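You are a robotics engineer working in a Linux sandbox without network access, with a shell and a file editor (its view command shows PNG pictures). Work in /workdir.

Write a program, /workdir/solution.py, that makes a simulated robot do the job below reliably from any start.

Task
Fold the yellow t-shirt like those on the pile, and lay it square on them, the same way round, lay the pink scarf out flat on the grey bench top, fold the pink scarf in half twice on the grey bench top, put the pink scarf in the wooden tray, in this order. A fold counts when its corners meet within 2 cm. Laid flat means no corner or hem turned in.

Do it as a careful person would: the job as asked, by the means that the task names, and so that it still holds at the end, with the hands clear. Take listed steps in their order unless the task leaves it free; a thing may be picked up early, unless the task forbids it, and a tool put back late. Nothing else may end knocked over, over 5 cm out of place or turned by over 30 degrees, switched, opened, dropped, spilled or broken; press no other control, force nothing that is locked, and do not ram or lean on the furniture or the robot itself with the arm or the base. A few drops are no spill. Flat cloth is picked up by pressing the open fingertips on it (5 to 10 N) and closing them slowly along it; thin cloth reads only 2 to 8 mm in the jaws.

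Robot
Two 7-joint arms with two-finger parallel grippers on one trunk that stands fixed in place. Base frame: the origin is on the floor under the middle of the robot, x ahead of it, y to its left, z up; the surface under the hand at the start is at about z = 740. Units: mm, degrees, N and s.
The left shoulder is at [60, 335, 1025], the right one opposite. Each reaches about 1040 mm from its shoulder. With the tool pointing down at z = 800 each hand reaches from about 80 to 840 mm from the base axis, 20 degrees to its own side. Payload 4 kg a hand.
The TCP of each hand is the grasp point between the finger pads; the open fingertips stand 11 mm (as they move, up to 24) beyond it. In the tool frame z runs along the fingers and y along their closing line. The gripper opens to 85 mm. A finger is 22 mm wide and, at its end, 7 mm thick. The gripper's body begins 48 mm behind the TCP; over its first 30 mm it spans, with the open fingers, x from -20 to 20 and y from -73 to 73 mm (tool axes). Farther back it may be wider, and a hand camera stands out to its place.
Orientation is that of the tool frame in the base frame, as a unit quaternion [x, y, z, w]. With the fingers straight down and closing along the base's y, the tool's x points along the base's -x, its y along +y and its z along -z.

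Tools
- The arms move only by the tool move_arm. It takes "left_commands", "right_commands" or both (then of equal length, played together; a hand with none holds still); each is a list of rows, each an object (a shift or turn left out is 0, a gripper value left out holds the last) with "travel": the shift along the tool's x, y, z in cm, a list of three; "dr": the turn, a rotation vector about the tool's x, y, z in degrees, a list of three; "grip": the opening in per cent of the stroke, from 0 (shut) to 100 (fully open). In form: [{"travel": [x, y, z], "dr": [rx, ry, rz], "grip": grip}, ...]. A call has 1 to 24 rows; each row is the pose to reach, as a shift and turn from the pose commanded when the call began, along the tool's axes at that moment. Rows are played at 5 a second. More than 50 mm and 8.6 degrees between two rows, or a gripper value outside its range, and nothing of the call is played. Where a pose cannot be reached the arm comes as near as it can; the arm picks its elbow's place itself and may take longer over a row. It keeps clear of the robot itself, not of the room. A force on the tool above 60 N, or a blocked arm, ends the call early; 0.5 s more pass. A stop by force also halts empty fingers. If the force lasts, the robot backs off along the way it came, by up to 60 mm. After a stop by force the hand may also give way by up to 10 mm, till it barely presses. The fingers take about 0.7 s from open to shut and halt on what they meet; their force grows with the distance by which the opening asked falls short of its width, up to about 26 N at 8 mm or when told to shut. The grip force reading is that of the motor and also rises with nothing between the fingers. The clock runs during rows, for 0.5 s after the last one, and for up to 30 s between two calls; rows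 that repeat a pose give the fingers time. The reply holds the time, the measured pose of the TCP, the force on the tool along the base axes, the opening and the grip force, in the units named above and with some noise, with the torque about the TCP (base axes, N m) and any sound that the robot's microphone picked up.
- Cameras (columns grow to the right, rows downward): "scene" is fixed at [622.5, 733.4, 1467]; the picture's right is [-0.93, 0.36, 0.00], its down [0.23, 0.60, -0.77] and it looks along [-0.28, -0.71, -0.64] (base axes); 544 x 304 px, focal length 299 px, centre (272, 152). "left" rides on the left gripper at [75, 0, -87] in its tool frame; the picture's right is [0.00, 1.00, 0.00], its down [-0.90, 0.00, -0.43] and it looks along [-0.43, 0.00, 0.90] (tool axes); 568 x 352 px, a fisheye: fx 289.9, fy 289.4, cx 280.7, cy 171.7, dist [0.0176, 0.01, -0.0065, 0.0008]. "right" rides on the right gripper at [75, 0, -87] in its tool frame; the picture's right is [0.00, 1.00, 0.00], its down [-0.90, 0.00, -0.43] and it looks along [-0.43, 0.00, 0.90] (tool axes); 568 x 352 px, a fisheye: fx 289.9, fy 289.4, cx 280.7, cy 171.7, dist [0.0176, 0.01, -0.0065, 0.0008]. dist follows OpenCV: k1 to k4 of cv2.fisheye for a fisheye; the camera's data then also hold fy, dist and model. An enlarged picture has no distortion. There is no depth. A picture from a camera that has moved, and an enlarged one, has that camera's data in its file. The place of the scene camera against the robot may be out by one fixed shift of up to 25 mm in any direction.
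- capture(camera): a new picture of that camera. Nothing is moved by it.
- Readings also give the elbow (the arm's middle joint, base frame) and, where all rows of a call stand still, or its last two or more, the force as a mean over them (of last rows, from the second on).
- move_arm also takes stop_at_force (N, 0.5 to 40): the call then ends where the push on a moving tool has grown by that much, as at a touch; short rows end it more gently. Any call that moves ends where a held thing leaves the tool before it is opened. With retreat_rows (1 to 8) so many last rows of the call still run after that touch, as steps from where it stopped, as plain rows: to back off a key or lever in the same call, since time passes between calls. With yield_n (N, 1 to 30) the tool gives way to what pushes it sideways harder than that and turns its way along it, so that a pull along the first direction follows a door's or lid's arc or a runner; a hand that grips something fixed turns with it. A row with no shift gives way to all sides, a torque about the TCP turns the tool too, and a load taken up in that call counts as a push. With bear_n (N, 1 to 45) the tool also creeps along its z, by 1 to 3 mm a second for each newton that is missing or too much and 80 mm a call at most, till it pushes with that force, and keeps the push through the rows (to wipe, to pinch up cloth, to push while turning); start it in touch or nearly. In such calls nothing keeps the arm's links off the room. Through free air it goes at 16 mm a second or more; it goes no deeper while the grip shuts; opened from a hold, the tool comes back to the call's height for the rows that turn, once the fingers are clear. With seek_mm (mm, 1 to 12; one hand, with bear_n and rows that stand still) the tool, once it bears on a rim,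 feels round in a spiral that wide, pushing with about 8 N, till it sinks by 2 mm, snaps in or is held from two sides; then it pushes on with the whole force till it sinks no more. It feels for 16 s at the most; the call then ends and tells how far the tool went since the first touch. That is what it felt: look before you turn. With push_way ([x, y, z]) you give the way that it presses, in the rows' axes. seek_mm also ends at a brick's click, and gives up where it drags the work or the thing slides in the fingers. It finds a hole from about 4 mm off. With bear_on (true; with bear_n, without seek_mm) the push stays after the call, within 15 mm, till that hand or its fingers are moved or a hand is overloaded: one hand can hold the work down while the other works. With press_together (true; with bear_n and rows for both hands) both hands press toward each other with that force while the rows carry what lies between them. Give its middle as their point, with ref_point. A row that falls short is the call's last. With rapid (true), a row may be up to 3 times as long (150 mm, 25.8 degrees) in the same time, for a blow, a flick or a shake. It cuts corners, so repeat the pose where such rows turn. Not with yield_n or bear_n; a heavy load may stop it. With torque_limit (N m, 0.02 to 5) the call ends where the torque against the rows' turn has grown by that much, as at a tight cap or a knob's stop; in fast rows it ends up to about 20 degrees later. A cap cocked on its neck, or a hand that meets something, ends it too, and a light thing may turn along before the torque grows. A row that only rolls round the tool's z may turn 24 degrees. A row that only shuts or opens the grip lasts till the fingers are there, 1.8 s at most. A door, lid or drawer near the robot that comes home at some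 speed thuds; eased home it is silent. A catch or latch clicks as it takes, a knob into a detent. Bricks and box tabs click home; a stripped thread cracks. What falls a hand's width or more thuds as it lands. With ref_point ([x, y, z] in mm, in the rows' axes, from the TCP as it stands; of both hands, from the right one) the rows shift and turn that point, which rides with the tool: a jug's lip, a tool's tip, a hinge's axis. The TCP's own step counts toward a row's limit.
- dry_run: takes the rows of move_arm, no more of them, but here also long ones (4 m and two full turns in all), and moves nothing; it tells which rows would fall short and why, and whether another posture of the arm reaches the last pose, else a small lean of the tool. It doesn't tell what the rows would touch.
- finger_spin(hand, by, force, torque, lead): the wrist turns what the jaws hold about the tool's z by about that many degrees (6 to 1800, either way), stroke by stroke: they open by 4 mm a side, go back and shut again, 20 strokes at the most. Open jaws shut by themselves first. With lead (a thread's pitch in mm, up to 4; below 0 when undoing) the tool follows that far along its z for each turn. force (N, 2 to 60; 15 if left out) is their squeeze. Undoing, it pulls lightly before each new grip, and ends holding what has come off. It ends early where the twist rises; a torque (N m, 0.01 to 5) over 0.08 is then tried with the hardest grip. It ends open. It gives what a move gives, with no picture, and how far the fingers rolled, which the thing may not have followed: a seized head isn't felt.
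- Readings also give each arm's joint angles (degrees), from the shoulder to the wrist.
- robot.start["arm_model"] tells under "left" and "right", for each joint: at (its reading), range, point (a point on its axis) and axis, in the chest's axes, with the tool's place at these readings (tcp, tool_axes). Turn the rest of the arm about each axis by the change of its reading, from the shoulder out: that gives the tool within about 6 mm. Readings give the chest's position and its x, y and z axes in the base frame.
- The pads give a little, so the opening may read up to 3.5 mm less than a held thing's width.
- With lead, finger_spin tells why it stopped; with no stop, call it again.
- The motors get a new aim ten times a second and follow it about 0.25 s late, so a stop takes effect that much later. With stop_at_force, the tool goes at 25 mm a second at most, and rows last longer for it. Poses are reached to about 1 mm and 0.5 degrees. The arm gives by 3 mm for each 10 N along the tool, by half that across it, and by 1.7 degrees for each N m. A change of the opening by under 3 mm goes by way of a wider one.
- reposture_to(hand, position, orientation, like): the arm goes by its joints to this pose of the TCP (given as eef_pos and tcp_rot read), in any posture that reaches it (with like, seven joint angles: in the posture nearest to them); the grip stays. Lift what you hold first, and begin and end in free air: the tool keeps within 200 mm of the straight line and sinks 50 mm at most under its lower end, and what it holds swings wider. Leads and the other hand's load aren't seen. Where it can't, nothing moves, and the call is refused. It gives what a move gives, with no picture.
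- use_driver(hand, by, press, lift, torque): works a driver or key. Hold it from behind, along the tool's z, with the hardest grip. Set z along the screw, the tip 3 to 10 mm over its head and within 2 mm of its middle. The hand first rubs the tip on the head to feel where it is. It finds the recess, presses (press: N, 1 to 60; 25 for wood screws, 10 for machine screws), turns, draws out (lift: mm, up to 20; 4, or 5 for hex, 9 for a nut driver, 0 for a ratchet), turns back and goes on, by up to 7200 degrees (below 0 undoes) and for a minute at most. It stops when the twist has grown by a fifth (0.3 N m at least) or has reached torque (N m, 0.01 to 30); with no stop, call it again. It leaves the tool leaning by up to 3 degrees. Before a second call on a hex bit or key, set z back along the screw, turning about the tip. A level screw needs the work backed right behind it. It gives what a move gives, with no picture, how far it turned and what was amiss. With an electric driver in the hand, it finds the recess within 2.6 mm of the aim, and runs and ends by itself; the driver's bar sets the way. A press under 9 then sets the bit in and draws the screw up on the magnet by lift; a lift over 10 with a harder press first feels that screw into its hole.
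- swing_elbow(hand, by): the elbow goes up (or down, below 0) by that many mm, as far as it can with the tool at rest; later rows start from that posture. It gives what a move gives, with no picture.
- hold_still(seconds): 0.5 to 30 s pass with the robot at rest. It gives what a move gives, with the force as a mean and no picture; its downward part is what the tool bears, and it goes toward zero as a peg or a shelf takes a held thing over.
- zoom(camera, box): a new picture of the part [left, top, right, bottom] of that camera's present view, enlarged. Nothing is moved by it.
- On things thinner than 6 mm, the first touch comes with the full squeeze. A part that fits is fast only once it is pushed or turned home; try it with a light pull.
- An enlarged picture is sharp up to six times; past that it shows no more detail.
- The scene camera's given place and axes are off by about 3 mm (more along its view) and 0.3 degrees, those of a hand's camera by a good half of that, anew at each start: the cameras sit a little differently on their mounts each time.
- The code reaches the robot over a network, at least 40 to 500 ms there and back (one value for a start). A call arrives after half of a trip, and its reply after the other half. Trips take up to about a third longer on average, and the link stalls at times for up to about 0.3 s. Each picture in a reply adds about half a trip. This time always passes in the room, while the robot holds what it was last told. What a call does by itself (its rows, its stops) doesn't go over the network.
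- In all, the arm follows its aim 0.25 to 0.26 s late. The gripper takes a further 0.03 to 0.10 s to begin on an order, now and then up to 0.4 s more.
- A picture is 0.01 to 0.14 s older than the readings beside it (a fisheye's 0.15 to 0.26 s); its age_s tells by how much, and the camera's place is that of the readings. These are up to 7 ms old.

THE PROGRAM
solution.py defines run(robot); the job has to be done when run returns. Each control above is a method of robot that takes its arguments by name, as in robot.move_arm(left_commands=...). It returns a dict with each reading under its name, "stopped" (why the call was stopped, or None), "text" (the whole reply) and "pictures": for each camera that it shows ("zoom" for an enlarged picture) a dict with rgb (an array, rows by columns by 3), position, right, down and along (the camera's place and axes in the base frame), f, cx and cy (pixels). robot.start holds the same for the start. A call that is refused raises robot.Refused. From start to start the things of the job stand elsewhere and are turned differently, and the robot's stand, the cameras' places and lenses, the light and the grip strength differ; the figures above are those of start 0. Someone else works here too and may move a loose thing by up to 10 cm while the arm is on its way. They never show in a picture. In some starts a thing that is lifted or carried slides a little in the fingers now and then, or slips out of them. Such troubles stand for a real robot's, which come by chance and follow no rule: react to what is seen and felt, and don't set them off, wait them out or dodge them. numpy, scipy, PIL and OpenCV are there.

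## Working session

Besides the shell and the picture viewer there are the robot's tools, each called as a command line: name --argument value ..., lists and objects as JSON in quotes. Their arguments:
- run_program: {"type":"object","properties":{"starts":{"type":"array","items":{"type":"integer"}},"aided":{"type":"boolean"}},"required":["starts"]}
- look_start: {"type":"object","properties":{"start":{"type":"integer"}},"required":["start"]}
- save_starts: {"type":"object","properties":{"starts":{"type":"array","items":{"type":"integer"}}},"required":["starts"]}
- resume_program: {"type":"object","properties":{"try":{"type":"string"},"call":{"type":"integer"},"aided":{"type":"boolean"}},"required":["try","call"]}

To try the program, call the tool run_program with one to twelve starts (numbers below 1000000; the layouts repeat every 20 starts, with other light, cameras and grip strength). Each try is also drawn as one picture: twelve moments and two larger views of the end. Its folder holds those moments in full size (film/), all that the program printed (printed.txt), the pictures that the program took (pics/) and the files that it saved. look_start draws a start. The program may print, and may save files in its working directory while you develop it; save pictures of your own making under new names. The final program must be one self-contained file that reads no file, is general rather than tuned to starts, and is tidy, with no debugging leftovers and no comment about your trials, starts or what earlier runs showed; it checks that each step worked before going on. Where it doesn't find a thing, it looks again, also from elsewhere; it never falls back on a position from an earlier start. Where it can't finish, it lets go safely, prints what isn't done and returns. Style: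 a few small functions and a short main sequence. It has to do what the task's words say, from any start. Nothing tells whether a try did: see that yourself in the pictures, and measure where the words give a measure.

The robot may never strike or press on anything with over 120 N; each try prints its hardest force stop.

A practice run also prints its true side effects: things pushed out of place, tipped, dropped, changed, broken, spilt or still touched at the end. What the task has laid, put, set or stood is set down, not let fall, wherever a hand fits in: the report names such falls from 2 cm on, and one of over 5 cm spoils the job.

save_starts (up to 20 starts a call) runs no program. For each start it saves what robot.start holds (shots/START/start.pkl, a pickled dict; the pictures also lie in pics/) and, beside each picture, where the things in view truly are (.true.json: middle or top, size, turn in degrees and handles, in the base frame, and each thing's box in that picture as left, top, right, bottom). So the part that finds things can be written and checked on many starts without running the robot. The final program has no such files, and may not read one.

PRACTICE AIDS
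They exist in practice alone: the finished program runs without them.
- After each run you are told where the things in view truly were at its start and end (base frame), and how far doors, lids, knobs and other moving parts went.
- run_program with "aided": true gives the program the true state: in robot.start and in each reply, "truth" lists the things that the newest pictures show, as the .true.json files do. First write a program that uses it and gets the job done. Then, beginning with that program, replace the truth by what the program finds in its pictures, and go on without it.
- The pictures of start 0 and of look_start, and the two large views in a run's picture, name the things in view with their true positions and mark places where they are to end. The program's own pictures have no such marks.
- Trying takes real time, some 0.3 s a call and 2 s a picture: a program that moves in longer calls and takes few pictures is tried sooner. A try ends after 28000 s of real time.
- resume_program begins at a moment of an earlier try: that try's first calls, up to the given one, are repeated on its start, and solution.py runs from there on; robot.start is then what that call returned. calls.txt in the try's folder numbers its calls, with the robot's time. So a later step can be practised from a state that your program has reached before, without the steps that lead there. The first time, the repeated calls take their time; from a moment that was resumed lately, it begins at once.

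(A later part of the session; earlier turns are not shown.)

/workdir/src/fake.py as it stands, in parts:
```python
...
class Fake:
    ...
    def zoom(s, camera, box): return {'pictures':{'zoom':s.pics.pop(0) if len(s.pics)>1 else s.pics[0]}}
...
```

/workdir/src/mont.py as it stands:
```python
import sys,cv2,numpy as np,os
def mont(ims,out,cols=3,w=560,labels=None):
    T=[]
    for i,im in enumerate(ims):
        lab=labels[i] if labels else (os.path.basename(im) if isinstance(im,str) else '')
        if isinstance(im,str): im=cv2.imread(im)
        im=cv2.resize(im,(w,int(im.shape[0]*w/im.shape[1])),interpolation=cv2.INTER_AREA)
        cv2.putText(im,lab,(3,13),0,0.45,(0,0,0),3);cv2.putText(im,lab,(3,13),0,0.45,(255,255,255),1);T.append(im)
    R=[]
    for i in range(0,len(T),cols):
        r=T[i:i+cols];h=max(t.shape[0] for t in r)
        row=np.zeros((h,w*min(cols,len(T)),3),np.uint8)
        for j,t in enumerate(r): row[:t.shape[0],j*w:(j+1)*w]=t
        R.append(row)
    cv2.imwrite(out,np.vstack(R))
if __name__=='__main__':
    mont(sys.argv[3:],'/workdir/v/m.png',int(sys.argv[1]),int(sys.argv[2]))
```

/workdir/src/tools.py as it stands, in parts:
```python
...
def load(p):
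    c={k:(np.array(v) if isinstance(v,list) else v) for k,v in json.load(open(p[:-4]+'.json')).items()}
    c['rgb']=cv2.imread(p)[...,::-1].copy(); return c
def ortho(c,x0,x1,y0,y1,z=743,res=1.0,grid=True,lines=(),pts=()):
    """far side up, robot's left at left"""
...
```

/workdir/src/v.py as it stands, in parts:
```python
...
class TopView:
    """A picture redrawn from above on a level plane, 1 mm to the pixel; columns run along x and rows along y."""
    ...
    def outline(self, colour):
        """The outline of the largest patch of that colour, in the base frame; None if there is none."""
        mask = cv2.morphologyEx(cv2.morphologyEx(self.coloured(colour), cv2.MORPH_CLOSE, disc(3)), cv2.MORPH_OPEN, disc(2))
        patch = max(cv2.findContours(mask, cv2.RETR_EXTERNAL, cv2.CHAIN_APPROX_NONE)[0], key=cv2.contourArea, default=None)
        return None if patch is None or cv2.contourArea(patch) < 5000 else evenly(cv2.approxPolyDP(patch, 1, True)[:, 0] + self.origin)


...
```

run_program --starts '[0,1,2,3,4,5,6,7,8,9,10,11]' --aided true

```text
start 0: the program ran to its end; ended at 197 s after 85 calls; force stops 0; side effects: none; picture: runs/015_start0/film.png
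truly, at the start (base frame, mm): yellow t-shirt middle [621.0, -576.0, 774.0], its own corners (two of the hem, then the upper outer ends) [[559.0, -574.0, 742.0], [615.0, -575.0, 741.0], [656.0, -672.0, 741.0], [567.0, -494.0, 741.0]], the middle of its top edge [706.0, -592.0, 745.0], 20% lying open; pink scarf middle [643.0, 284.0, 757.0], its own corners [[676.0, 250.0, 741.0], [706.0, 363.0, 741.0], [545.0, 371.0, 741.0], [535.0, 169.0, 741.0]], 37% lying open; grey bench top top [598.0, -160.0, 740.0], turned 90.0 degrees; wooden tray top [363.0, 240.0, 746.0], turned -90.0 degrees; wooden tray middle [363.0, 240.0, 754.0], turned -90.0 degrees
truly, at the end (base frame, mm): yellow t-shirt middle [621.0, -576.0, 774.0], its own corners (two of the hem, then the upper outer ends) [[559.0, -574.0, 742.0], [615.0, -575.0, 741.0], [656.0, -672.0, 741.0], [567.0, -494.0, 741.0]], the middle of its top edge [706.0, -592.0, 745.0], 20% lying open; pink scarf middle [545.0, -193.0, 751.0], its own corners [[615.0, -72.0, 741.0], [595.0, -107.0, 741.0], [520.0, -261.0, 741.0], [602.0, -271.0, 754.0]], 32% lying open; grey bench top top [598.0, -160.0, 740.0], turned 90.0 degrees; wooden tray top [363.0, 240.0, 746.0], turned -90.0 degrees; wooden tray middle [363.0, 240.0, 754.0], turned -90.0 degrees

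start 1: the program ran to its end; ended at 142 s after 70 calls; force stops 0; side effects: none; picture: runs/015_start1/film.png
truly, at the start (base frame, mm): yellow t-shirt middle [621.0, -576.0, 774.0], its own corners (two of the hem, then the upper outer ends) [[559.0, -574.0, 742.0], [615.0, -575.0, 741.0], [656.0, -672.0, 741.0], [567.0, -494.0, 741.0]], the middle of its top edge [706.0, -592.0, 745.0], 20% lying open; pink scarf middle [643.0, 284.0, 757.0], its own corners [[676.0, 250.0, 741.0], [706.0, 363.0, 741.0], [545.0, 371.0, 741.0], [535.0, 169.0, 741.0]], 37% lying open; grey bench top top [598.0, -160.0, 740.0], turned 90.0 degrees; wooden tray top [363.0, 240.0, 746.0], turned -90.0 degrees; wooden tray middle [363.0, 240.0, 754.0], turned -90.0 degrees
truly, at the end (base frame, mm): yellow t-shirt middle [621.0, -576.0, 774.0], its own corners (two of the hem, then the upper outer ends) [[559.0, -574.0, 742.0], [615.0, -575.0, 741.0], [656.0, -672.0, 741.0], [567.0, -494.0, 741.0]], the middle of its top edge [706.0, -592.0, 745.0], 20% lying open; pink scarf middle [484.0, -163.0, 745.0], its own corners [[658.0, -324.0, 743.0], [612.0, 9.0, 741.0], [355.0, -15.0, 745.0], [360.0, -309.0, 748.0]], 81% lying open; grey bench top top [598.0, -160.0, 740.0], turned 90.0 degrees; wooden tray top [363.0, 240.0, 746.0], turned -90.0 degrees; wooden tray middle [363.0, 240.0, 754.0], turned -90.0 degrees

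start 2: the program ran to its end; ended at 211 s after 89 calls; force stops 0; side effects: none; picture: runs/015_start2/film.png
truly, at the start (base frame, mm): yellow t-shirt middle [615.0, -684.0, 774.0], its own corners (two of the hem, then the upper outer ends) [[677.0, -686.0, 742.0], [621.0, -685.0, 741.0], [580.0, -588.0, 741.0], [669.0, -766.0, 741.0]], the middle of its top edge [530.0, -668.0, 745.0], 20% lying open; pink scarf middle [643.0, 184.0, 757.0], its own corners [[676.0, 150.0, 741.0], [706.0, 263.0, 741.0], [545.0, 271.0, 741.0], [535.0, 69.0, 741.0]], 37% lying open; grey bench top top [598.0, -260.0, 740.0], turned 90.0 degrees; wooden tray top [364.0, 122.0, 746.0], turned -90.0 degrees; wooden tray middle [364.0, 122.0, 754.0], turned -90.0 degrees; folded teal t-shirt middle [362.0, -697.0, 771.0], turned -87.0 degrees; folded green t-shirt middle [373.0, -692.0, 750.0], turned -90.0 degrees
truly, at the end (base frame, mm): yellow t-shirt middle [615.0, -684.0, 774.0], its own corners (two of the hem, then the upper outer ends) [[677.0, -686.0, 742.0], [621.0, -685.0, 741.0], [580.0, -588.0, 741.0], [669.0, -766.0, 741.0]], the middle of its top edge [530.0, -668.0, 745.0], 20% lying open; pink scarf middle [550.0, -292.0, 753.0], its own corners [[620.0, -180.0, 741.0], [615.0, -191.0, 741.0], [614.0, -246.0, 760.0], [546.0, -378.0, 741.0]], 28% lying open; grey bench top top [598.0, -260.0, 740.0], turned 90.0 degrees; wooden tray top [364.0, 122.0, 746.0], turned -90.0 degrees; wooden tray middle [364.0, 122.0, 754.0], turned -90.0 degrees

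start 3: the program ran to its end; ended at 188 s after 96 calls; force stops 0; side effects: none; picture: runs/015_start3/film.png
truly, at the start (base frame, mm): yellow t-shirt middle [622.0, -576.0, 774.0], its own corners (two of the hem, then the upper outer ends) [[559.0, -574.0, 742.0], [615.0, -574.0, 741.0], [656.0, -672.0, 741.0], [568.0, -494.0, 741.0]], the middle of its top edge [706.0, -592.0, 745.0], 20% lying open; pink scarf middle [643.0, 284.0, 757.0], its own corners [[676.0, 250.0, 741.0], [706.0, 364.0, 741.0], [545.0, 371.0, 741.0], [535.0, 169.0, 741.0]], 37% lying open; grey bench top top [598.0, -160.0, 740.0], turned 90.0 degrees; wooden tray top [363.0, 240.0, 746.0], turned -90.0 degrees; wooden tray middle [363.0, 240.0, 754.0], turned -90.0 degrees
truly, at the end (base frame, mm): yellow t-shirt middle [622.0, -576.0, 774.0], its own corners (two of the hem, then the upper outer ends) [[559.0, -574.0, 742.0], [615.0, -574.0, 741.0], [656.0, -672.0, 741.0], [568.0, -494.0, 741.0]], the middle of its top edge [706.0, -592.0, 745.0], 20% lying open; pink scarf middle [546.0, -191.0, 749.0], its own corners [[614.0, -90.0, 741.0], [601.0, -96.0, 742.0], [596.0, -166.0, 741.0], [646.0, -230.0, 751.0]], 29% lying open; grey bench top top [598.0, -160.0, 740.0], turned 90.0 degrees; wooden tray top [363.0, 240.0, 746.0], turned -90.0 degrees; wooden tray middle [363.0, 240.0, 754.0], turned -90.0 degrees

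start 4: the program ran to its end; ended at 37 s after 17 calls; force stops 0; side effects: none; picture: runs/015_start4/film.png
truly, at the start (base frame, mm): yellow t-shirt middle [622.0, -576.0, 774.0], its own corners (two of the hem, then the upper outer ends) [[559.0, -574.0, 742.0], [615.0, -574.0, 741.0], [656.0, -672.0, 741.0], [568.0, -494.0, 741.0]], the middle of its top edge [706.0, -592.0, 745.0], 20% lying open; pink scarf middle [643.0, 284.0, 757.0], its own corners [[676.0, 250.0, 741.0], [706.0, 364.0, 741.0], [545.0, 371.0, 741.0], [535.0, 169.0, 741.0]], 37% lying open; grey bench top top [598.0, -160.0, 740.0], turned 90.0 degrees; wooden tray top [363.0, 240.0, 746.0], turned -90.0 degrees; wooden tray middle [363.0, 240.0, 754.0], turned -90.0 degrees
truly, at the end (base frame, mm): yellow t-shirt middle [622.0, -576.0, 774.0], its own corners (two of the hem, then the upper outer ends) [[559.0, -574.0, 742.0], [615.0, -574.0, 741.0], [656.0, -672.0, 741.0], [568.0, -494.0, 741.0]], the middle of its top edge [706.0, -592.0, 745.0], 20% lying open; pink scarf middle [520.0, -167.0, 745.0], its own corners [[671.0, -327.0, 741.0], [690.0, -116.0, 741.0], [400.0, -53.0, 741.0], [377.0, -289.0, 741.0]], 71% lying open; grey bench top top [598.0, -160.0, 740.0], turned 90.0 degrees; wooden tray top [363.0, 240.0, 746.0], turned -90.0 degrees; wooden tray middle [363.0, 240.0, 754.0], turned -90.0 degrees

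start 5: the program ran to its end; ended at 227 s after 113 calls; force stops 0; side effects: none; picture: runs/015_start5/film.png
truly, at the start (base frame, mm): yellow t-shirt middle [622.0, -576.0, 774.0], its own corners (two of the hem, then the upper outer ends) [[559.0, -574.0, 742.0], [615.0, -574.0, 741.0], [656.0, -672.0, 741.0], [568.0, -494.0, 741.0]], the middle of its top edge [706.0, -592.0, 745.0], 20% lying open; pink scarf middle [643.0, 284.0, 757.0], its own corners [[676.0, 250.0, 741.0], [706.0, 364.0, 741.0], [545.0, 371.0, 741.0], [535.0, 169.0, 741.0]], 37% lying open; grey bench top top [598.0, -160.0, 740.0], turned 90.0 degrees; wooden tray top [363.0, 240.0, 746.0], turned -90.0 degrees; wooden tray middle [363.0, 240.0, 754.0], turned -90.0 degrees
truly, at the end (base frame, mm): yellow t-shirt middle [622.0, -576.0, 774.0], its own corners (two of the hem, then the upper outer ends) [[559.0, -574.0, 742.0], [615.0, -574.0, 741.0], [656.0, -672.0, 741.0], [568.0, -494.0, 741.0]], the middle of its top edge [706.0, -592.0, 745.0], 20% lying open; pink scarf middle [366.0, 236.0, 750.0], its own corners [[440.0, 320.0, 751.0], [425.0, 318.0, 747.0], [437.0, 330.0, 747.0], [460.0, 290.0, 747.0]], 28% lying open; grey bench top top [598.0, -160.0, 740.0], turned 90.0 degrees; wooden tray top [363.0, 240.0, 746.0], turned -90.0 degrees; wooden tray middle [363.0, 240.0, 754.0], turned -90.0 degrees

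start 6: the program ran to its end; ended at 265 s after 89 calls; force stops 0; side effects: none; picture: runs/015_start6/film.png
truly, at the start (base frame, mm): yellow t-shirt middle [621.0, -576.0, 774.0], its own corners (two of the hem, then the upper outer ends) [[559.0, -574.0, 742.0], [615.0, -575.0, 741.0], [656.0, -672.0, 741.0], [567.0, -494.0, 741.0]], the middle of its top edge [706.0, -592.0, 745.0], 20% lying open; pink scarf middle [643.0, 284.0, 757.0], its own corners [[676.0, 250.0, 741.0], [706.0, 363.0, 741.0], [545.0, 371.0, 741.0], [535.0, 169.0, 741.0]], 37% lying open; grey bench top top [598.0, -160.0, 740.0], turned 90.0 degrees; wooden tray top [363.0, 240.0, 746.0], turned -90.0 degrees; wooden tray middle [363.0, 240.0, 754.0], turned -90.0 degrees; folded teal t-shirt middle [365.0, -584.0, 771.0], turned -79.0 degrees; folded green t-shirt middle [375.0, -571.0, 750.0], turned -81.0 degrees
truly, at the end (base frame, mm): yellow t-shirt middle [621.0, -576.0, 774.0], its own corners (two of the hem, then the upper outer ends) [[559.0, -574.0, 742.0], [615.0, -575.0, 741.0], [656.0, -672.0, 741.0], [567.0, -494.0, 741.0]], the middle of its top edge [706.0, -592.0, 745.0], 20% lying open; pink scarf middle [542.0, -172.0, 753.0], its own corners [[623.0, -62.0, 741.0], [585.0, -68.0, 750.0], [499.0, -222.0, 742.0], [630.0, -236.0, 748.0]], 31% lying open; grey bench top top [598.0, -160.0, 740.0], turned 90.0 degrees; wooden tray top [363.0, 240.0, 746.0], turned -90.0 degrees; wooden tray middle [363.0, 240.0, 754.0], turned -90.0 degrees

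start 7: the program ran to its end; ended at 118 s after 65 calls; force stops 0; side effects: none; picture: runs/015_start7/film.png
truly, at the start (base frame, mm): yellow t-shirt middle [621.0, -576.0, 774.0], its own corners (two of the hem, then the upper outer ends) [[559.0, -574.0, 742.0], [615.0, -575.0, 741.0], [656.0, -672.0, 741.0], [567.0, -494.0, 741.0]], the middle of its top edge [706.0, -592.0, 745.0], 20% lying open; pink scarf middle [643.0, 284.0, 757.0], its own corners [[676.0, 250.0, 741.0], [706.0, 363.0, 741.0], [545.0, 371.0, 741.0], [535.0, 169.0, 741.0]], 37% lying open; grey bench top top [598.0, -160.0, 740.0], turned 90.0 degrees; wooden tray top [363.0, 240.0, 746.0], turned -90.0 degrees; wooden tray middle [363.0, 240.0, 754.0], turned -90.0 degrees
truly, at the end (base frame, mm): yellow t-shirt middle [621.0, -576.0, 774.0], its own corners (two of the hem, then the upper outer ends) [[559.0, -574.0, 742.0], [615.0, -575.0, 741.0], [656.0, -672.0, 741.0], [567.0, -494.0, 741.0]], the middle of its top edge [706.0, -592.0, 745.0], 20% lying open; pink scarf middle [565.0, -55.0, 743.0], its own corners [[743.0, -84.0, 741.0], [464.0, 86.0, 745.0], [457.0, 78.0, 748.0], [731.0, -87.0, 741.0]], 40% lying open; grey bench top top [598.0, -160.0, 740.0], turned 90.0 degrees; wooden tray top [363.0, 240.0, 746.0], turned -90.0 degrees; wooden tray middle [363.0, 240.0, 754.0], turned -90.0 degrees

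start 8: the program ran to its end; ended at 238 s after 97 calls; force stops 0; side effects: none; picture: runs/015_start8/film.png
truly, at the start (base frame, mm): yellow t-shirt middle [615.0, -284.0, 774.0], its own corners (two of the hem, then the upper outer ends) [[677.0, -286.0, 742.0], [621.0, -285.0, 741.0], [580.0, -188.0, 741.0], [669.0, -366.0, 741.0]], the middle of its top edge [530.0, -268.0, 745.0], 20% lying open; pink scarf middle [643.0, 584.0, 757.0], its own corners [[676.0, 550.0, 741.0], [706.0, 663.0, 741.0], [545.0, 671.0, 741.0], [535.0, 469.0, 741.0]], 37% lying open; grey bench top top [598.0, 140.0, 740.0], turned 90.0 degrees; wooden tray top [361.0, 516.0, 746.0], turned -89.0 degrees; wooden tray middle [361.0, 516.0, 754.0], turned -89.0 degrees; folded teal t-shirt middle [367.0, -264.0, 771.0], turned -101.0 degrees
truly, at the end (base frame, mm): yellow t-shirt middle [615.0, -284.0, 774.0], its own corners (two of the hem, then the upper outer ends) [[677.0, -286.0, 742.0], [621.0, -285.0, 741.0], [580.0, -188.0, 741.0], [669.0, -366.0, 741.0]], the middle of its top edge [530.0, -268.0, 745.0], 20% lying open; pink scarf middle [360.0, 513.0, 750.0], its own corners [[446.0, 466.0, 747.0], [400.0, 438.0, 751.0], [444.0, 435.0, 747.0], [429.0, 452.0, 747.0]], 27% lying open; grey bench top top [598.0, 140.0, 740.0], turned 90.0 degrees; wooden tray top [363.0, 517.0, 746.0], turned -89.0 degrees; wooden tray middle [363.0, 517.0, 754.0], turned -89.0 degrees; folded teal t-shirt middle [367.0, -264.0, 771.0], turned -101.0 degrees; folded green t-shirt middle [377.0, -267.0, 750.0], turned -103.0 degrees

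start 9: the program ran to its end; ended at 36 s after 17 calls; force stops 0; side effects: none; picture: runs/015_start9/film.png
truly, at the start (base frame, mm): yellow t-shirt middle [622.0, -576.0, 774.0], its own corners (two of the hem, then the upper outer ends) [[559.0, -574.0, 742.0], [615.0, -574.0, 741.0], [656.0, -672.0, 741.0], [568.0, -494.0, 741.0]], the middle of its top edge [706.0, -592.0, 745.0], 20% lying open; pink scarf middle [643.0, 284.0, 757.0], its own corners [[676.0, 250.0, 741.0], [706.0, 364.0, 741.0], [545.0, 371.0, 741.0], [535.0, 169.0, 741.0]], 37% lying open; grey bench top top [598.0, -160.0, 740.0], turned 90.0 degrees; wooden tray top [363.0, 240.0, 746.0], turned -90.0 degrees; wooden tray middle [363.0, 240.0, 754.0], turned -90.0 degrees
truly, at the end (base frame, mm): yellow t-shirt middle [622.0, -576.0, 774.0], its own corners (two of the hem, then the upper outer ends) [[559.0, -574.0, 742.0], [615.0, -574.0, 741.0], [656.0, -672.0, 741.0], [568.0, -494.0, 741.0]], the middle of its top edge [706.0, -592.0, 745.0], 20% lying open; pink scarf middle [522.0, -164.0, 744.0], its own corners [[674.0, -322.0, 741.0], [695.0, -115.0, 741.0], [395.0, -34.0, 741.0], [386.0, -292.0, 741.0]], 70% lying open; grey bench top top [598.0, -160.0, 740.0], turned 90.0 degrees; wooden tray top [363.0, 240.0, 746.0], turned -90.0 degrees; wooden tray middle [363.0, 240.0, 754.0], turned -90.0 degrees

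start 10: the program ran to its end; ended at 244 s after 99 calls; force stops 0; side effects: none; picture: runs/015_start10/film.png
truly, at the start (base frame, mm): yellow t-shirt middle [622.0, -576.0, 774.0], its own corners (two of the hem, then the upper outer ends) [[559.0, -574.0, 742.0], [615.0, -574.0, 741.0], [656.0, -672.0, 741.0], [568.0, -494.0, 741.0]], the middle of its top edge [706.0, -592.0, 745.0], 20% lying open; pink scarf middle [643.0, 284.0, 757.0], its own corners [[676.0, 250.0, 741.0], [706.0, 364.0, 741.0], [545.0, 371.0, 741.0], [535.0, 169.0, 741.0]], 37% lying open; grey bench top top [598.0, -160.0, 740.0], turned 90.0 degrees; wooden tray top [363.0, 240.0, 746.0], turned -90.0 degrees; wooden tray middle [363.0, 240.0, 754.0], turned -90.0 degrees
truly, at the end (base frame, mm): yellow t-shirt middle [622.0, -576.0, 774.0], its own corners (two of the hem, then the upper outer ends) [[559.0, -574.0, 742.0], [615.0, -574.0, 741.0], [656.0, -672.0, 741.0], [568.0, -494.0, 741.0]], the middle of its top edge [706.0, -592.0, 745.0], 20% lying open; pink scarf middle [368.0, 228.0, 750.0], its own corners [[461.0, 288.0, 749.0], [431.0, 304.0, 747.0], [426.0, 335.0, 755.0], [464.0, 282.0, 749.0]], 29% lying open; grey bench top top [598.0, -160.0, 740.0], turned 90.0 degrees; wooden tray top [363.0, 240.0, 746.0], turned -90.0 degrees; wooden tray middle [363.0, 240.0, 754.0], turned -90.0 degrees

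start 11: the program ran to its end; ended at 240 s after 99 calls; force stops 0; side effects: none; picture: runs/015_start11/film.png
truly, at the start (base frame, mm): yellow t-shirt middle [622.0, -576.0, 774.0], its own corners (two of the hem, then the upper outer ends) [[559.0, -574.0, 742.0], [615.0, -574.0, 741.0], [656.0, -672.0, 741.0], [568.0, -494.0, 741.0]], the middle of its top edge [706.0, -592.0, 745.0], 20% lying open; pink scarf middle [643.0, 284.0, 757.0], its own corners [[676.0, 250.0, 741.0], [706.0, 364.0, 741.0], [545.0, 371.0, 741.0], [535.0, 169.0, 741.0]], 37% lying open; grey bench top top [598.0, -160.0, 740.0], turned 90.0 degrees; wooden tray top [363.0, 240.0, 746.0], turned -90.0 degrees; wooden tray middle [363.0, 240.0, 754.0], turned -90.0 degrees
truly, at the end (base frame, mm): yellow t-shirt middle [622.0, -576.0, 774.0], its own corners (two of the hem, then the upper outer ends) [[559.0, -574.0, 742.0], [615.0, -574.0, 741.0], [656.0, -672.0, 741.0], [568.0, -494.0, 741.0]], the middle of its top edge [706.0, -592.0, 745.0], 20% lying open; pink scarf middle [361.0, 238.0, 754.0], its own corners [[451.0, 301.0, 747.0], [426.0, 303.0, 747.0], [427.0, 303.0, 760.0], [438.0, 274.0, 748.0]], 25% lying open; grey bench top top [598.0, -160.0, 740.0], turned 90.0 degrees; wooden tray top [363.0, 240.0, 746.0], turned -90.0 degrees; wooden tray middle [363.0, 240.0, 754.0], turned -90.0 degrees
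```

```bash
cd /workdir && for i in 0 1 2 3 4 5 6 7 8 9 10 11; do echo "== $i"; grep -h -e variant -e ^fit -e ^fold -e intray -e RETRY runs/015_start$i/log.txt | cut -c1-130 | tr '\n' ';' ; echo; done; cat src/view.py
```

```text
== 0
variant 0 20;fit 0 0.75 seen [32, 34, 3, 6] true [46, 56, 3, 7] 758.0 0.91;fit 1 0.77 seen [5, 28, 18, 24] true [7, 50, 16, 18] 758.0 0.91;fit 2 0.71 seen [5, 28, 44, 30] true [7, 49, 65, 25] 762.0 0.89;fit 3 0.8 seen [16, 48, 5, 10] true [20, 71, 4, 6] 763.0 0.93;fit 4 0.69 seen [11, 32, 19, 40] true [12, 52, 20, 42] 759.0 0.92;fold [184. 345.] NR,FR,FL [[-5, -303], [6, -338], [24, -17]] 757.0;fold [166. 251.] NR,FR,FL [[82, -10], [95, 189], [75, 154]] 787.0;
== 1
variant 1 20;fit 0 0.54 seen [55, 21, 3, 57] true [70, 20, 4, 111] 769.0 0.74;fit 1 0.57 seen [42, 17, 2, 73] true [44, 16, 6, 145] 769.0 0.75;RETRY ['left'];fit 2 0.56 seen [35, 19, 1, 77] true [50, 16, 5, 164] 766.0 0.75;fit 3 0.55 seen [56, 13, 1, 77] true [80, 12, 5, 163] 773.0 0.74;fit 4 0.49 seen [25, 29, 4, 49] true [28, 31, 3, 54] 775.0 0.81;
== 2
variant 2 20;fit 0 0.59 seen [74, 37, 3, 4] true [82, 36, 4, 7] 778.0 0.84;fit 1 0.69 seen [8, 18, 5, 29] true [3, 16, 18, 26] 761.0 0.88;fit 2 0.6 seen [51, 74, 4, 2] true [95, 136, 22, 11] 757.0 0.8;fit 3 0.63 seen [1, 5, 63, 32] true [6, 4, 103, 28] 774.0 0.83;fit 4 0.62 seen [46, 14, 15, 3] true [79, 25, 32, 5] 759.0 0.87;fold [178. 346.] NR,FR,FL [[-55, -323], [-22, -312], [-28, 21]] 759.0;fold [175. 221.] NR,FR,FL [[-68, -132], [6, 66], [1, 55]] 782.0;
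== 3
variant 3 20;fit 0 0.8 seen [43, 18, 0, 6] true [71, 16, 6, 7] 767.0 0.92;fit 1 0.84 seen [21, 9, 1, 2] true [29, 7, 3, 3] 768.0 0.93;fit 2 0.69 seen [23, 20, 1, 14] true [38, 14, 5, 20] 767.0 0.89;RETRY ['left'];fit 3 0.65 seen [28, 23, 4, 33] true [59, 30, 15, 36] 760.0 0.86;fit 4 0.51 seen [28, 21, 10, 42] true [63, 29, 7, 45] 766.0 0.83;fold [172. 322.] NR,FR,FL [[-3, -264], [14, -272], [-4, 47]] 761.0;fold [189. 230.] NR,FR,FL [[50, -64], [18, 76], [5, 70]] 771.0;
== 4
variant 0 42;fit 0 0.46 seen [77, 36, 4, 60] true [85, 35, 5, 112] 774.0 0.71;
== 5
variant 1 42;fit 0 0.75 seen [45, 35, 1, 5] true [67, 32, 6, 4] 766.0 0.91;RETRY ['right'];fit 1 0.83 seen [6, 8, 14, 20] true [2, 6, 14, 16] 755.0 0.94;fit 2 0.74 seen [5, 17, 12, 16] true [2, 13, 11, 15] 760.0 0.9;fit 3 0.75 seen [1, 8, 62, 20] true [7, 5, 115, 17] 757.0 0.92;RETRY ['left'];fit 4 0.9 seen [8, 2, 3, 11] true [8, 7, 1, 9] 752.0 0.97;fold [169. 344.] NR,FR,FL [[1, -331], [8, -333], [11, -8]] 758.0;fold [173. 175.] NR,FR,FL [[18, -16], [10, -1], [-20, 0]] 768.0;intray [186. 190.] NR,FR,FL [[23, -40], [3, -10], [-12, -12]] 770.0;
== 6
variant 2 42;fit 0 0.64 seen [43, 36, 2, 11] true [55, 38, 4, 10] 766.0 0.88;fit 1 0.69 seen [3, 7, 3, 47] true [5, 6, 19, 64] 769.0 0.87;fit 2 0.55 seen [67, 67, 2, 2] true [111, 87, 19, 20] 765.0 0.78;fit 3 0.52 seen [2, 25, 68, 81] true [4, 44, 106, 139] 770.0 0.74;fit 4 0.6 seen [10, 77, 2, 10] true [9, 115, 18, 27] 758.0 0.81;fold [185. 373.] NR,FR,FL [[27, -323], [2, -373], [44, -38]] 757.0;fold [181. 235.] NR,FR,FL [[131, -14], [124, 160], [86, 154]] 785.0;
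== 7
variant 3 42;fit 0 0.76 seen [39, 27, 3, 2] true [61, 24, 7, 2] 765.0 0.91;fit 1 0.92 seen [2, 7, 5, 2] true [4, 4, 3, 7] 755.0 0.95;fold [133. 349.] NR,FR,FL [[1, -322], [10, -329], [10, -2]] 770.0;RETRY ['left', 'right'];RETRY ['left', 'right'];RETRY ['left', 'right'];
== 8
variant 0 42;RETRY ['right'];fit 0 0.6 seen [37, 60, 5, 6] true [45, 67, 5, 5] 768.0 0.87;fit 1 0.88 seen [6, 1, 15, 21] true [15, 5, 13, 20] 764.0 0.94;fit 2 0.83 seen [15, 29, 6, 17] true [25, 49, 6, 15] 769.0 0.95;fit 3 0.81 seen [4, 20, 9, 36] true [8, 32, 7, 37] 759.0 0.94;fit 4 0.77 seen [11, 31, 8, 23] true [17, 47, 5, 21] 757.0 0.93;fold [178. 355.] NR,FR,FL [[0, -310], [-19, -350], [-7, -30]] 759.0;fold [174. 179.] NR,FR,FL [[-38, 37], [-96, 60], [-29, 12]] 766.0;intray [186. 181.] NR,FR,FL [[-15, 17], [2, 31], [-44, 3]] 767.0;
== 9
variant 1 42;fit 0 0.47 seen [64, 38, 6, 60] true [65, 36, 2, 119] 770.0 0.7;
== 10
variant 2 42;fit 0 0.6 seen [37, 44, 31, 5] true [54, 44, 59, 1] 765.0 0.86;fit 1 0.68 seen [5, 7, 12, 51] true [5, 9, 20, 63] 771.0 0.83;fit 2 0.66 seen [8, 43, 1, 17] true [8, 43, 11, 34] 759.0 0.91;fit 3 0.59 seen [2, 5, 61, 88] true [5, 4, 101, 137] 771.0 0.75;fit 4 0.64 seen [65, 28, 3, 5] true [82, 43, 19, 19] 761.0 0.83;fold [179. 341.] NR,FR,FL [[-51, -322], [-21, -315], [-32, 18]] 758.0;fold [183. 189.] NR,FR,FL [[36, -30], [25, -22], [-6, -20]] 766.0;intray [183. 211.] NR,FR,FL [[38, -53], [35, -47], [5, -31]] 769.0;
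== 11
variant 3 42;fit 0 0.7 seen [56, 20, 2, 4] true [86, 15, 13, 4] 769.0 0.88;fit 1 0.79 seen [43, 15, 1, 5] true [76, 14, 6, 5] 764.0 0.93;fit 2 0.84 seen [35, 4, 0, 4] true [63, 2, 10, 4] 766.0 0.94;fit 3 0.84 seen [30, 5, 1, 2] true [50, 0, 8, 1] 770.0 0.96;fit 4 0.83 seen [34, 6, 2, 6] true [63, 2, 9, 6] 768.0 0.93;fold [170. 347.] NR,FR,FL [[-55, -324], [9, -315], [6, 12]] 767.0;fold [187. 175.] NR,FR,FL [[40, 6], [30, 19], [-2, 1]] 769.0;intray [184. 179.] NR,FR,FL [[11, -29], [24, -2], [-1, 0]] 779.0;
"""view.py RUN starts idx x0 x1 half res [shape]: idx-th zoom pictures (comma lists), as top views"""
exec(open('/workdir/src/tools.py').read())
run,starts,idx=sys.argv[1:4]; x0,x1,half,res=map(float,sys.argv[4:8]); shape=sys.argv[8] if len(sys.argv)>8 else ''
D=sorted(glob.glob(f'/workdir/runs/{run}_start*'),key=lambda d:int(d.split('start')[1])) if starts=='all' else [f'/workdir/runs/{run}_start{s}' for s in starts.split(',')]
ims=[];L=[]
for d in D:
    P=sorted(glob.glob(d+'/pics/*zoom.png'))
    for i in (range(len(P)) if idx=='all' else map(int,idx.split(','))):
        if i>=len(P): ims.append(np.zeros((int((x1-x0)/res),int(2*half/res),3),np.uint8)); L.append(''); continue
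        c=load(P[i]); y=c['position'][1]; lab=d.split('start')[1]+':'+os.path.basename(P[i])[:3]; lines=[];pts=[]
        if shape:
            o=TopView(c,y).outline('yellow' if shape=='SHIRT' else 'pink')
            if o is not None:
                S=globals()[shape]; sc,org,a=fit(S,o); lines=[placed(S,org,a)]; pts=[k.xy for k in corners(o)]; lab+=' %.2f'%sc
        ims.append(ortho(c,x0,x1,y-half,y+half,z=float(os.environ.get('Z',743)),res=res,lines=lines,pts=pts)); L.append(lab)
w=ims[0].shape[1]; cols=int(os.environ.get('COLS',1600//w))
mont(ims,'/workdir/v/m.png',cols,w,L)
```

```bash
cd /workdir; python3 src/view.py 015 0,3,5,7,11 1,2,3,4,5,6 340 780 220 1.7 SCARF
```

```text
(no output)
```

View /workdir/v/m.png

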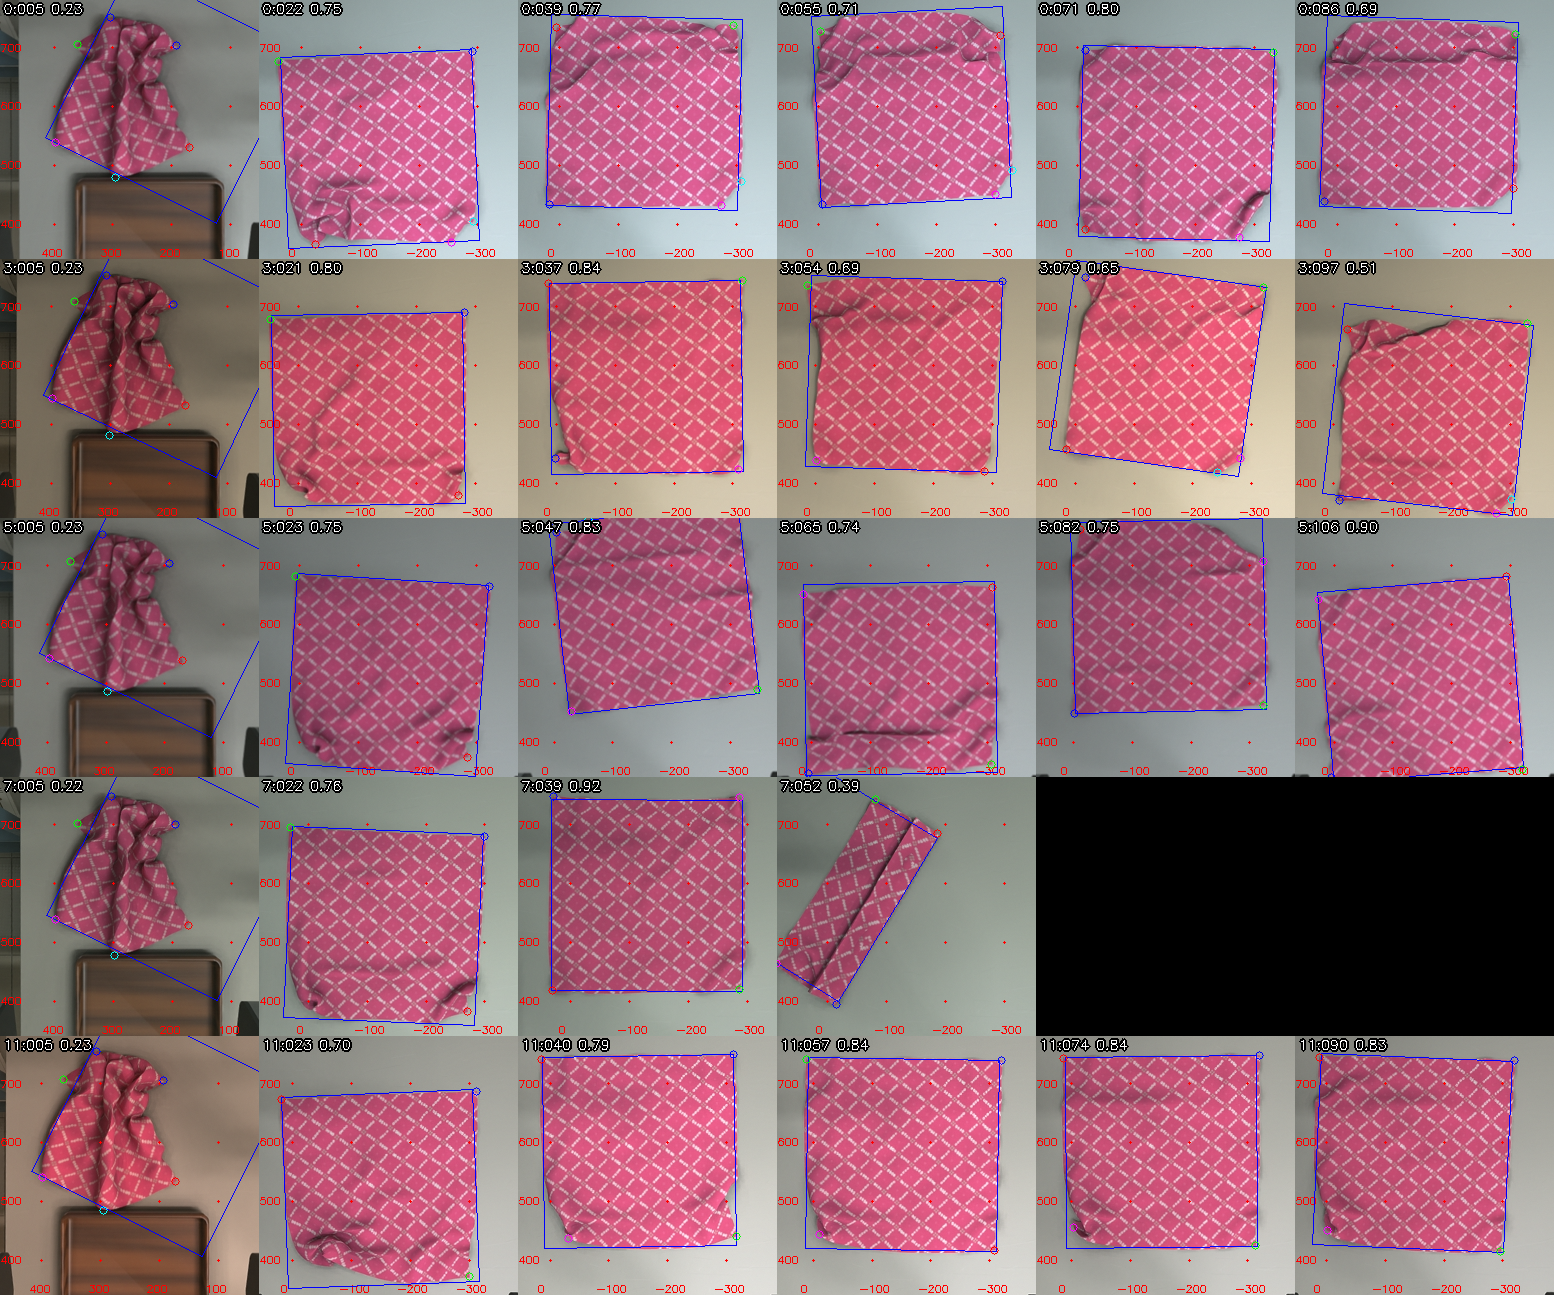

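```bash
cd /workdir && COLS=4 python3 src/view.py 015 1,4,9 1,2,3,4 340 780 220 1.15; ls runs/015_start1 runs/015_start1/film | head -40
```

```text
runs/015_start1:
calls.txt
film
film.png
log.txt
pics
printed.txt
solution.py

runs/015_start1/film:
00_0s.png
01_10s.png
02_22s.png
03_33s.png
04_46s.png
05_57s.png
06_75s.png
07_92s.png
08_104s.png
09_117s.png
10_134s.png
11_142s.png
```

View /workdir/v/m.png

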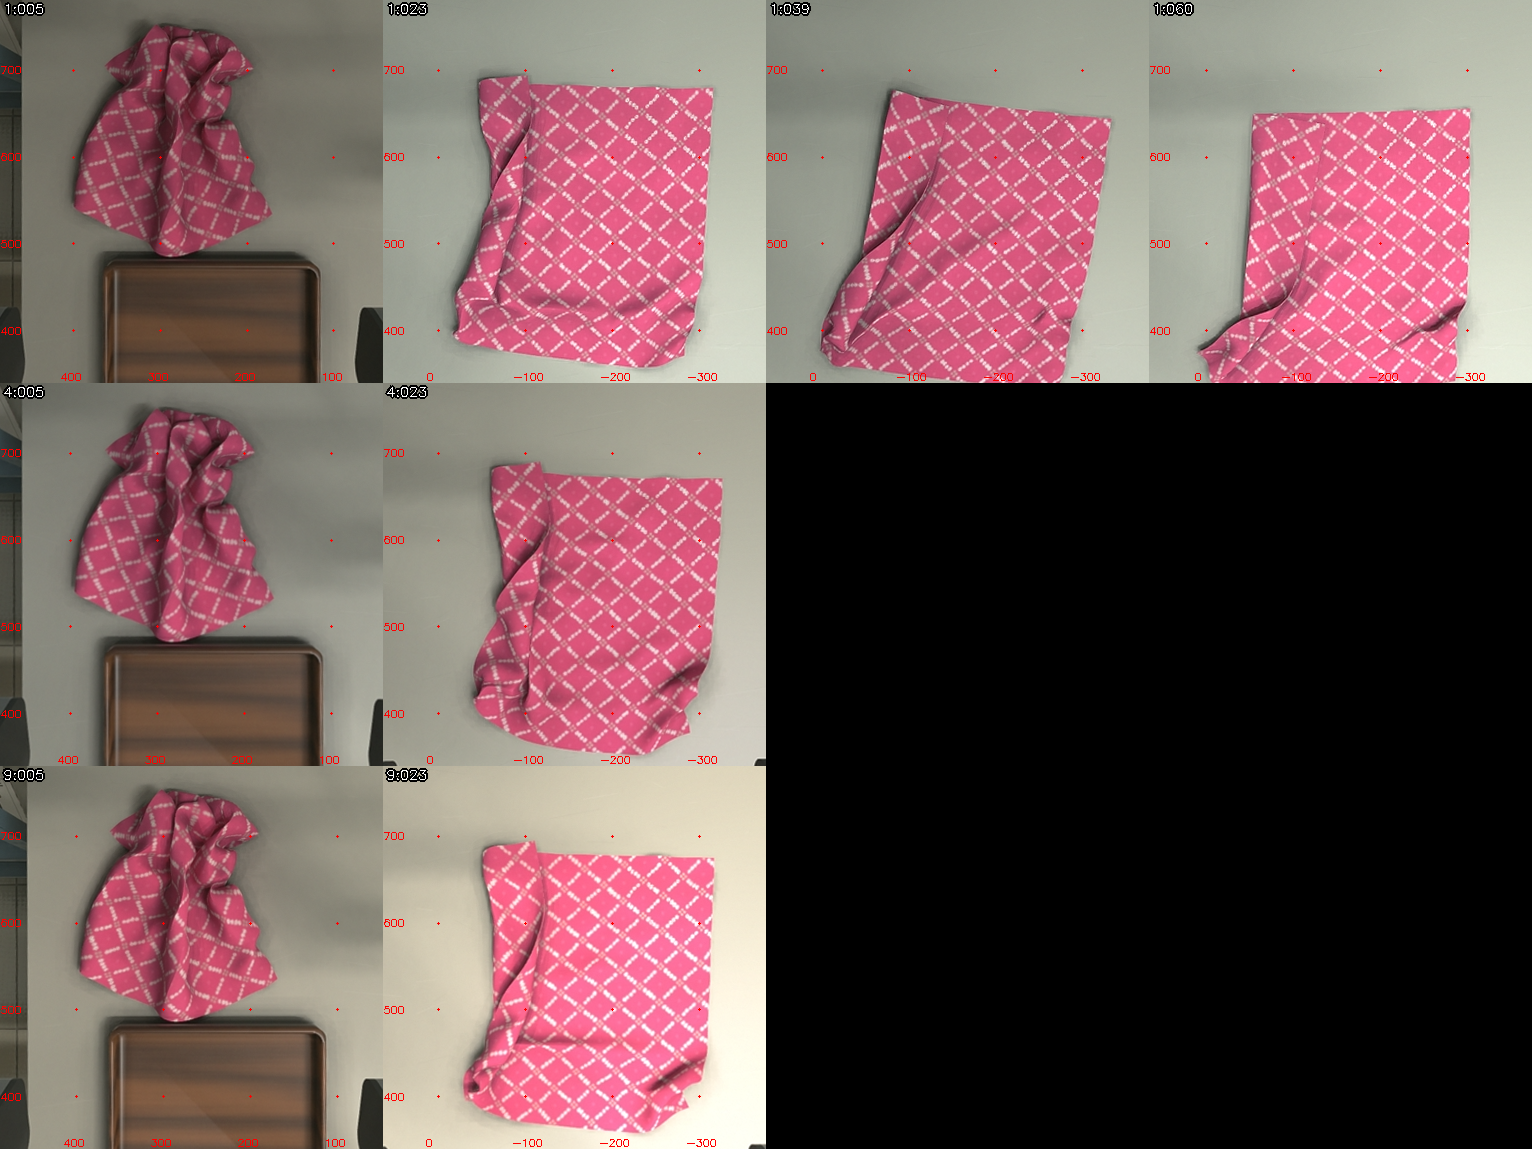

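```bash
cd /workdir && ls runs/015_start5/pics | grep png | tr '\n' ' '; python3 - <<'E'
exec(open('/workdir/src/tools.py').read())
ims=[];L=[]
for r,s,ii in (('015',5,(-3,-2,-1)),('013',2,(-3,-2,-1)),('015',7,(-1,)),('015',11,(-2,-1))):
    P=sorted(glob.glob(f'/workdir/runs/{r}_start{s}/pics/*zoom.png'))
    for i in ii:
        c=load(P[i]); o=TopView(c,c['position'][1]).outline('pink'); m=(o.max(0)+o.min(0))/2; h=np.ptp(o,axis=0).max()/2+25
        ims.append(cv2.resize(ortho(c,m[0]-h,m[0]+h,m[1]-h,m[1]+h,z=747,res=h/250),(500,500))); L.append(f'{r}/{s}/{i}')
mont(ims,'/workdir/v/m.png',3,500,L)
E
cat src/tools.py; grep -A16 '^fit 1' runs/015_start7/log.txt | cut -c1-200
```

```text
000_left.png 000_right.png 000_scene.png 003_zoom.png 005_zoom.png 023_zoom.png 047_zoom.png 065_zoom.png 082_zoom.png 106_zoom.png 118_zoom.png 129_zoom.png 142_zoom.png import sys,json,glob,os,pickle,time
sys.path.insert(0,'/workdir/src')
exec(open('/workdir/src/m.py').read()+open('/workdir/src/v.py').read())
from mont import mont
def load(p):
    c={k:(np.array(v) if isinstance(v,list) else v) for k,v in json.load(open(p[:-4]+'.json')).items()}
    c['rgb']=cv2.imread(p)[...,::-1].copy(); return c
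def ortho(c,x0,x1,y0,y1,z=743,res=1.0,grid=True,lines=(),pts=()):
    """far side up, robot's left at left"""
    X,Y=np.mgrid[x1:x0:-res,y1:y0:-res]; uv=project(c,np.stack([X,Y,X*0+z],-1)).astype(np.float32)
    im=cv2.remap(c['rgb'],uv[...,0],uv[...,1],cv2.INTER_CUBIC)[...,::-1].copy()
    px=lambda p:np.int32(np.round(np.stack([(y1-np.asarray(p)[...,1])/res,(x1-np.asarray(p)[...,0])/res],-1)))
    if grid:
        for x in range(int(np.ceil(x0/100))*100,int(x1),100):
            cv2.putText(im,str(x),(0,int((x1-x)/res)+4),0,.35,(0,0,255))
            for y in range(int(np.ceil(y0/100))*100,int(y1),100):
                cv2.circle(im,tuple(px((x,y)).tolist()),1,(0,0,255),-1); cv2.putText(im,str(y),(int((y1-y)/res)-12,im.shape[0]-3),0,.35,(0,0,255))
    C=[(255,0,0),(0,255,0),(0,0,255),(255,0,255),(255,255,0)]
    for i,l in enumerate(lines):
        if l is not None: cv2.polylines(im,[px(l)],True,C[i%5],1)
    for i,p in enumerate(pts): cv2.circle(im,tuple(px(np.asarray(p)[:2]).tolist()),4,C[i%5],1)
    return im
fit 1 0.92 seen [2, 7, 5, 2] true [4, 4, 3, 7] 755.0 0.95
press     187/64.8 | l [579, 22, 739, -90, 0, 0] e5 F[0, 1, 6] w45.4 | r [581, -279, 739, -90, 0, 0] e3 F[-1, -1, 5] w45.6
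shut      206/72.6 | l [580, 21, 741, -90, 0, 0] e7 F[-1, 0, 9] w2.4 | r [582, -279, 741, -90, 0, 0] e5 F[-1, 0, 9] w2.3
lift      211/73.8 | l [579, 21, 802, -90, 0, 0] e2 F[0, 0, 0] w2.4 | r [581, -279, 801, -90, 0, 0] e2 F[-1, 0, 0] w2.3
   ! 37 left hand out of reach, approached as far as the arm can: row 17 (row 17: the arm would meet the other arm; short by 34.0 mm and 0.0 degrees)
laid      234/79.6 | l [435, 13, 834, -31, 0, 0] e0 F[0, -1, 0] w2.4 | r [674, -163, 812, -31, 0, 0] e0 F[-1, 1, 0] w2.2
released  240/81.5 | l [435, 14, 894, -31, 0, 0] e1 F[0, 0, 0] w59.9 | r [675, -161, 872, -31, 0, 0] e2 F[0, 0, -2] w60.3
   pic 40 zoom right
   truth pink {own_corners: [[744, -83, 741], [464, 86, 745], [457, 78, 748], [733, -87, 741]], lies_open: 0.4, top_z: 770.0}
fold [133. 349.] NR,FR,FL [[1, -322], [10, -329], [10, -2]] 770.0
   ! 41 left hand out of reach, approached as far as the arm can: row 5 (row 5: the arm would meet the other arm; short by 26.0 mm and 4.0 degrees) right hand out of reach, approached as far as the ar
   ! 43 left hand out of reach, approached as far as the arm can: row 1 (row 1: the arm would meet the other arm; short by 38.0 mm and 4.0 degrees)
press     255/91.9 | l [586, 10, 778, 55, 0, 0] e1 F[0, 2, 0] w44.8 | r [547, -89, 744, -121, 0, 1] e2 F[-1, -3, 2] w45.3
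shut      268/95.1 | l [587, 9, 778, 55, 0, -1] e4 F[2, 6, 0] w0.0 | r [548, -88, 744, -122, 0, 1] e1 F[-1, -6, 0] w0.0
lift      275/97.5 | l [588, 9, 803, 55, 0, -1] e6 F[3, 5, 3] w0.0 | r [545, -87, 796, -122, 0, 1] e4 F[-3, -5, -4] w0.0
RETRY ['left', 'right']
   ! 50 left hand out of reach, approached as far as the arm can: row 1 (row 1: the arm would meet the other arm; short by 19.0 mm and 3.0 degrees) right hand out of reach, approached as far as the ar
```

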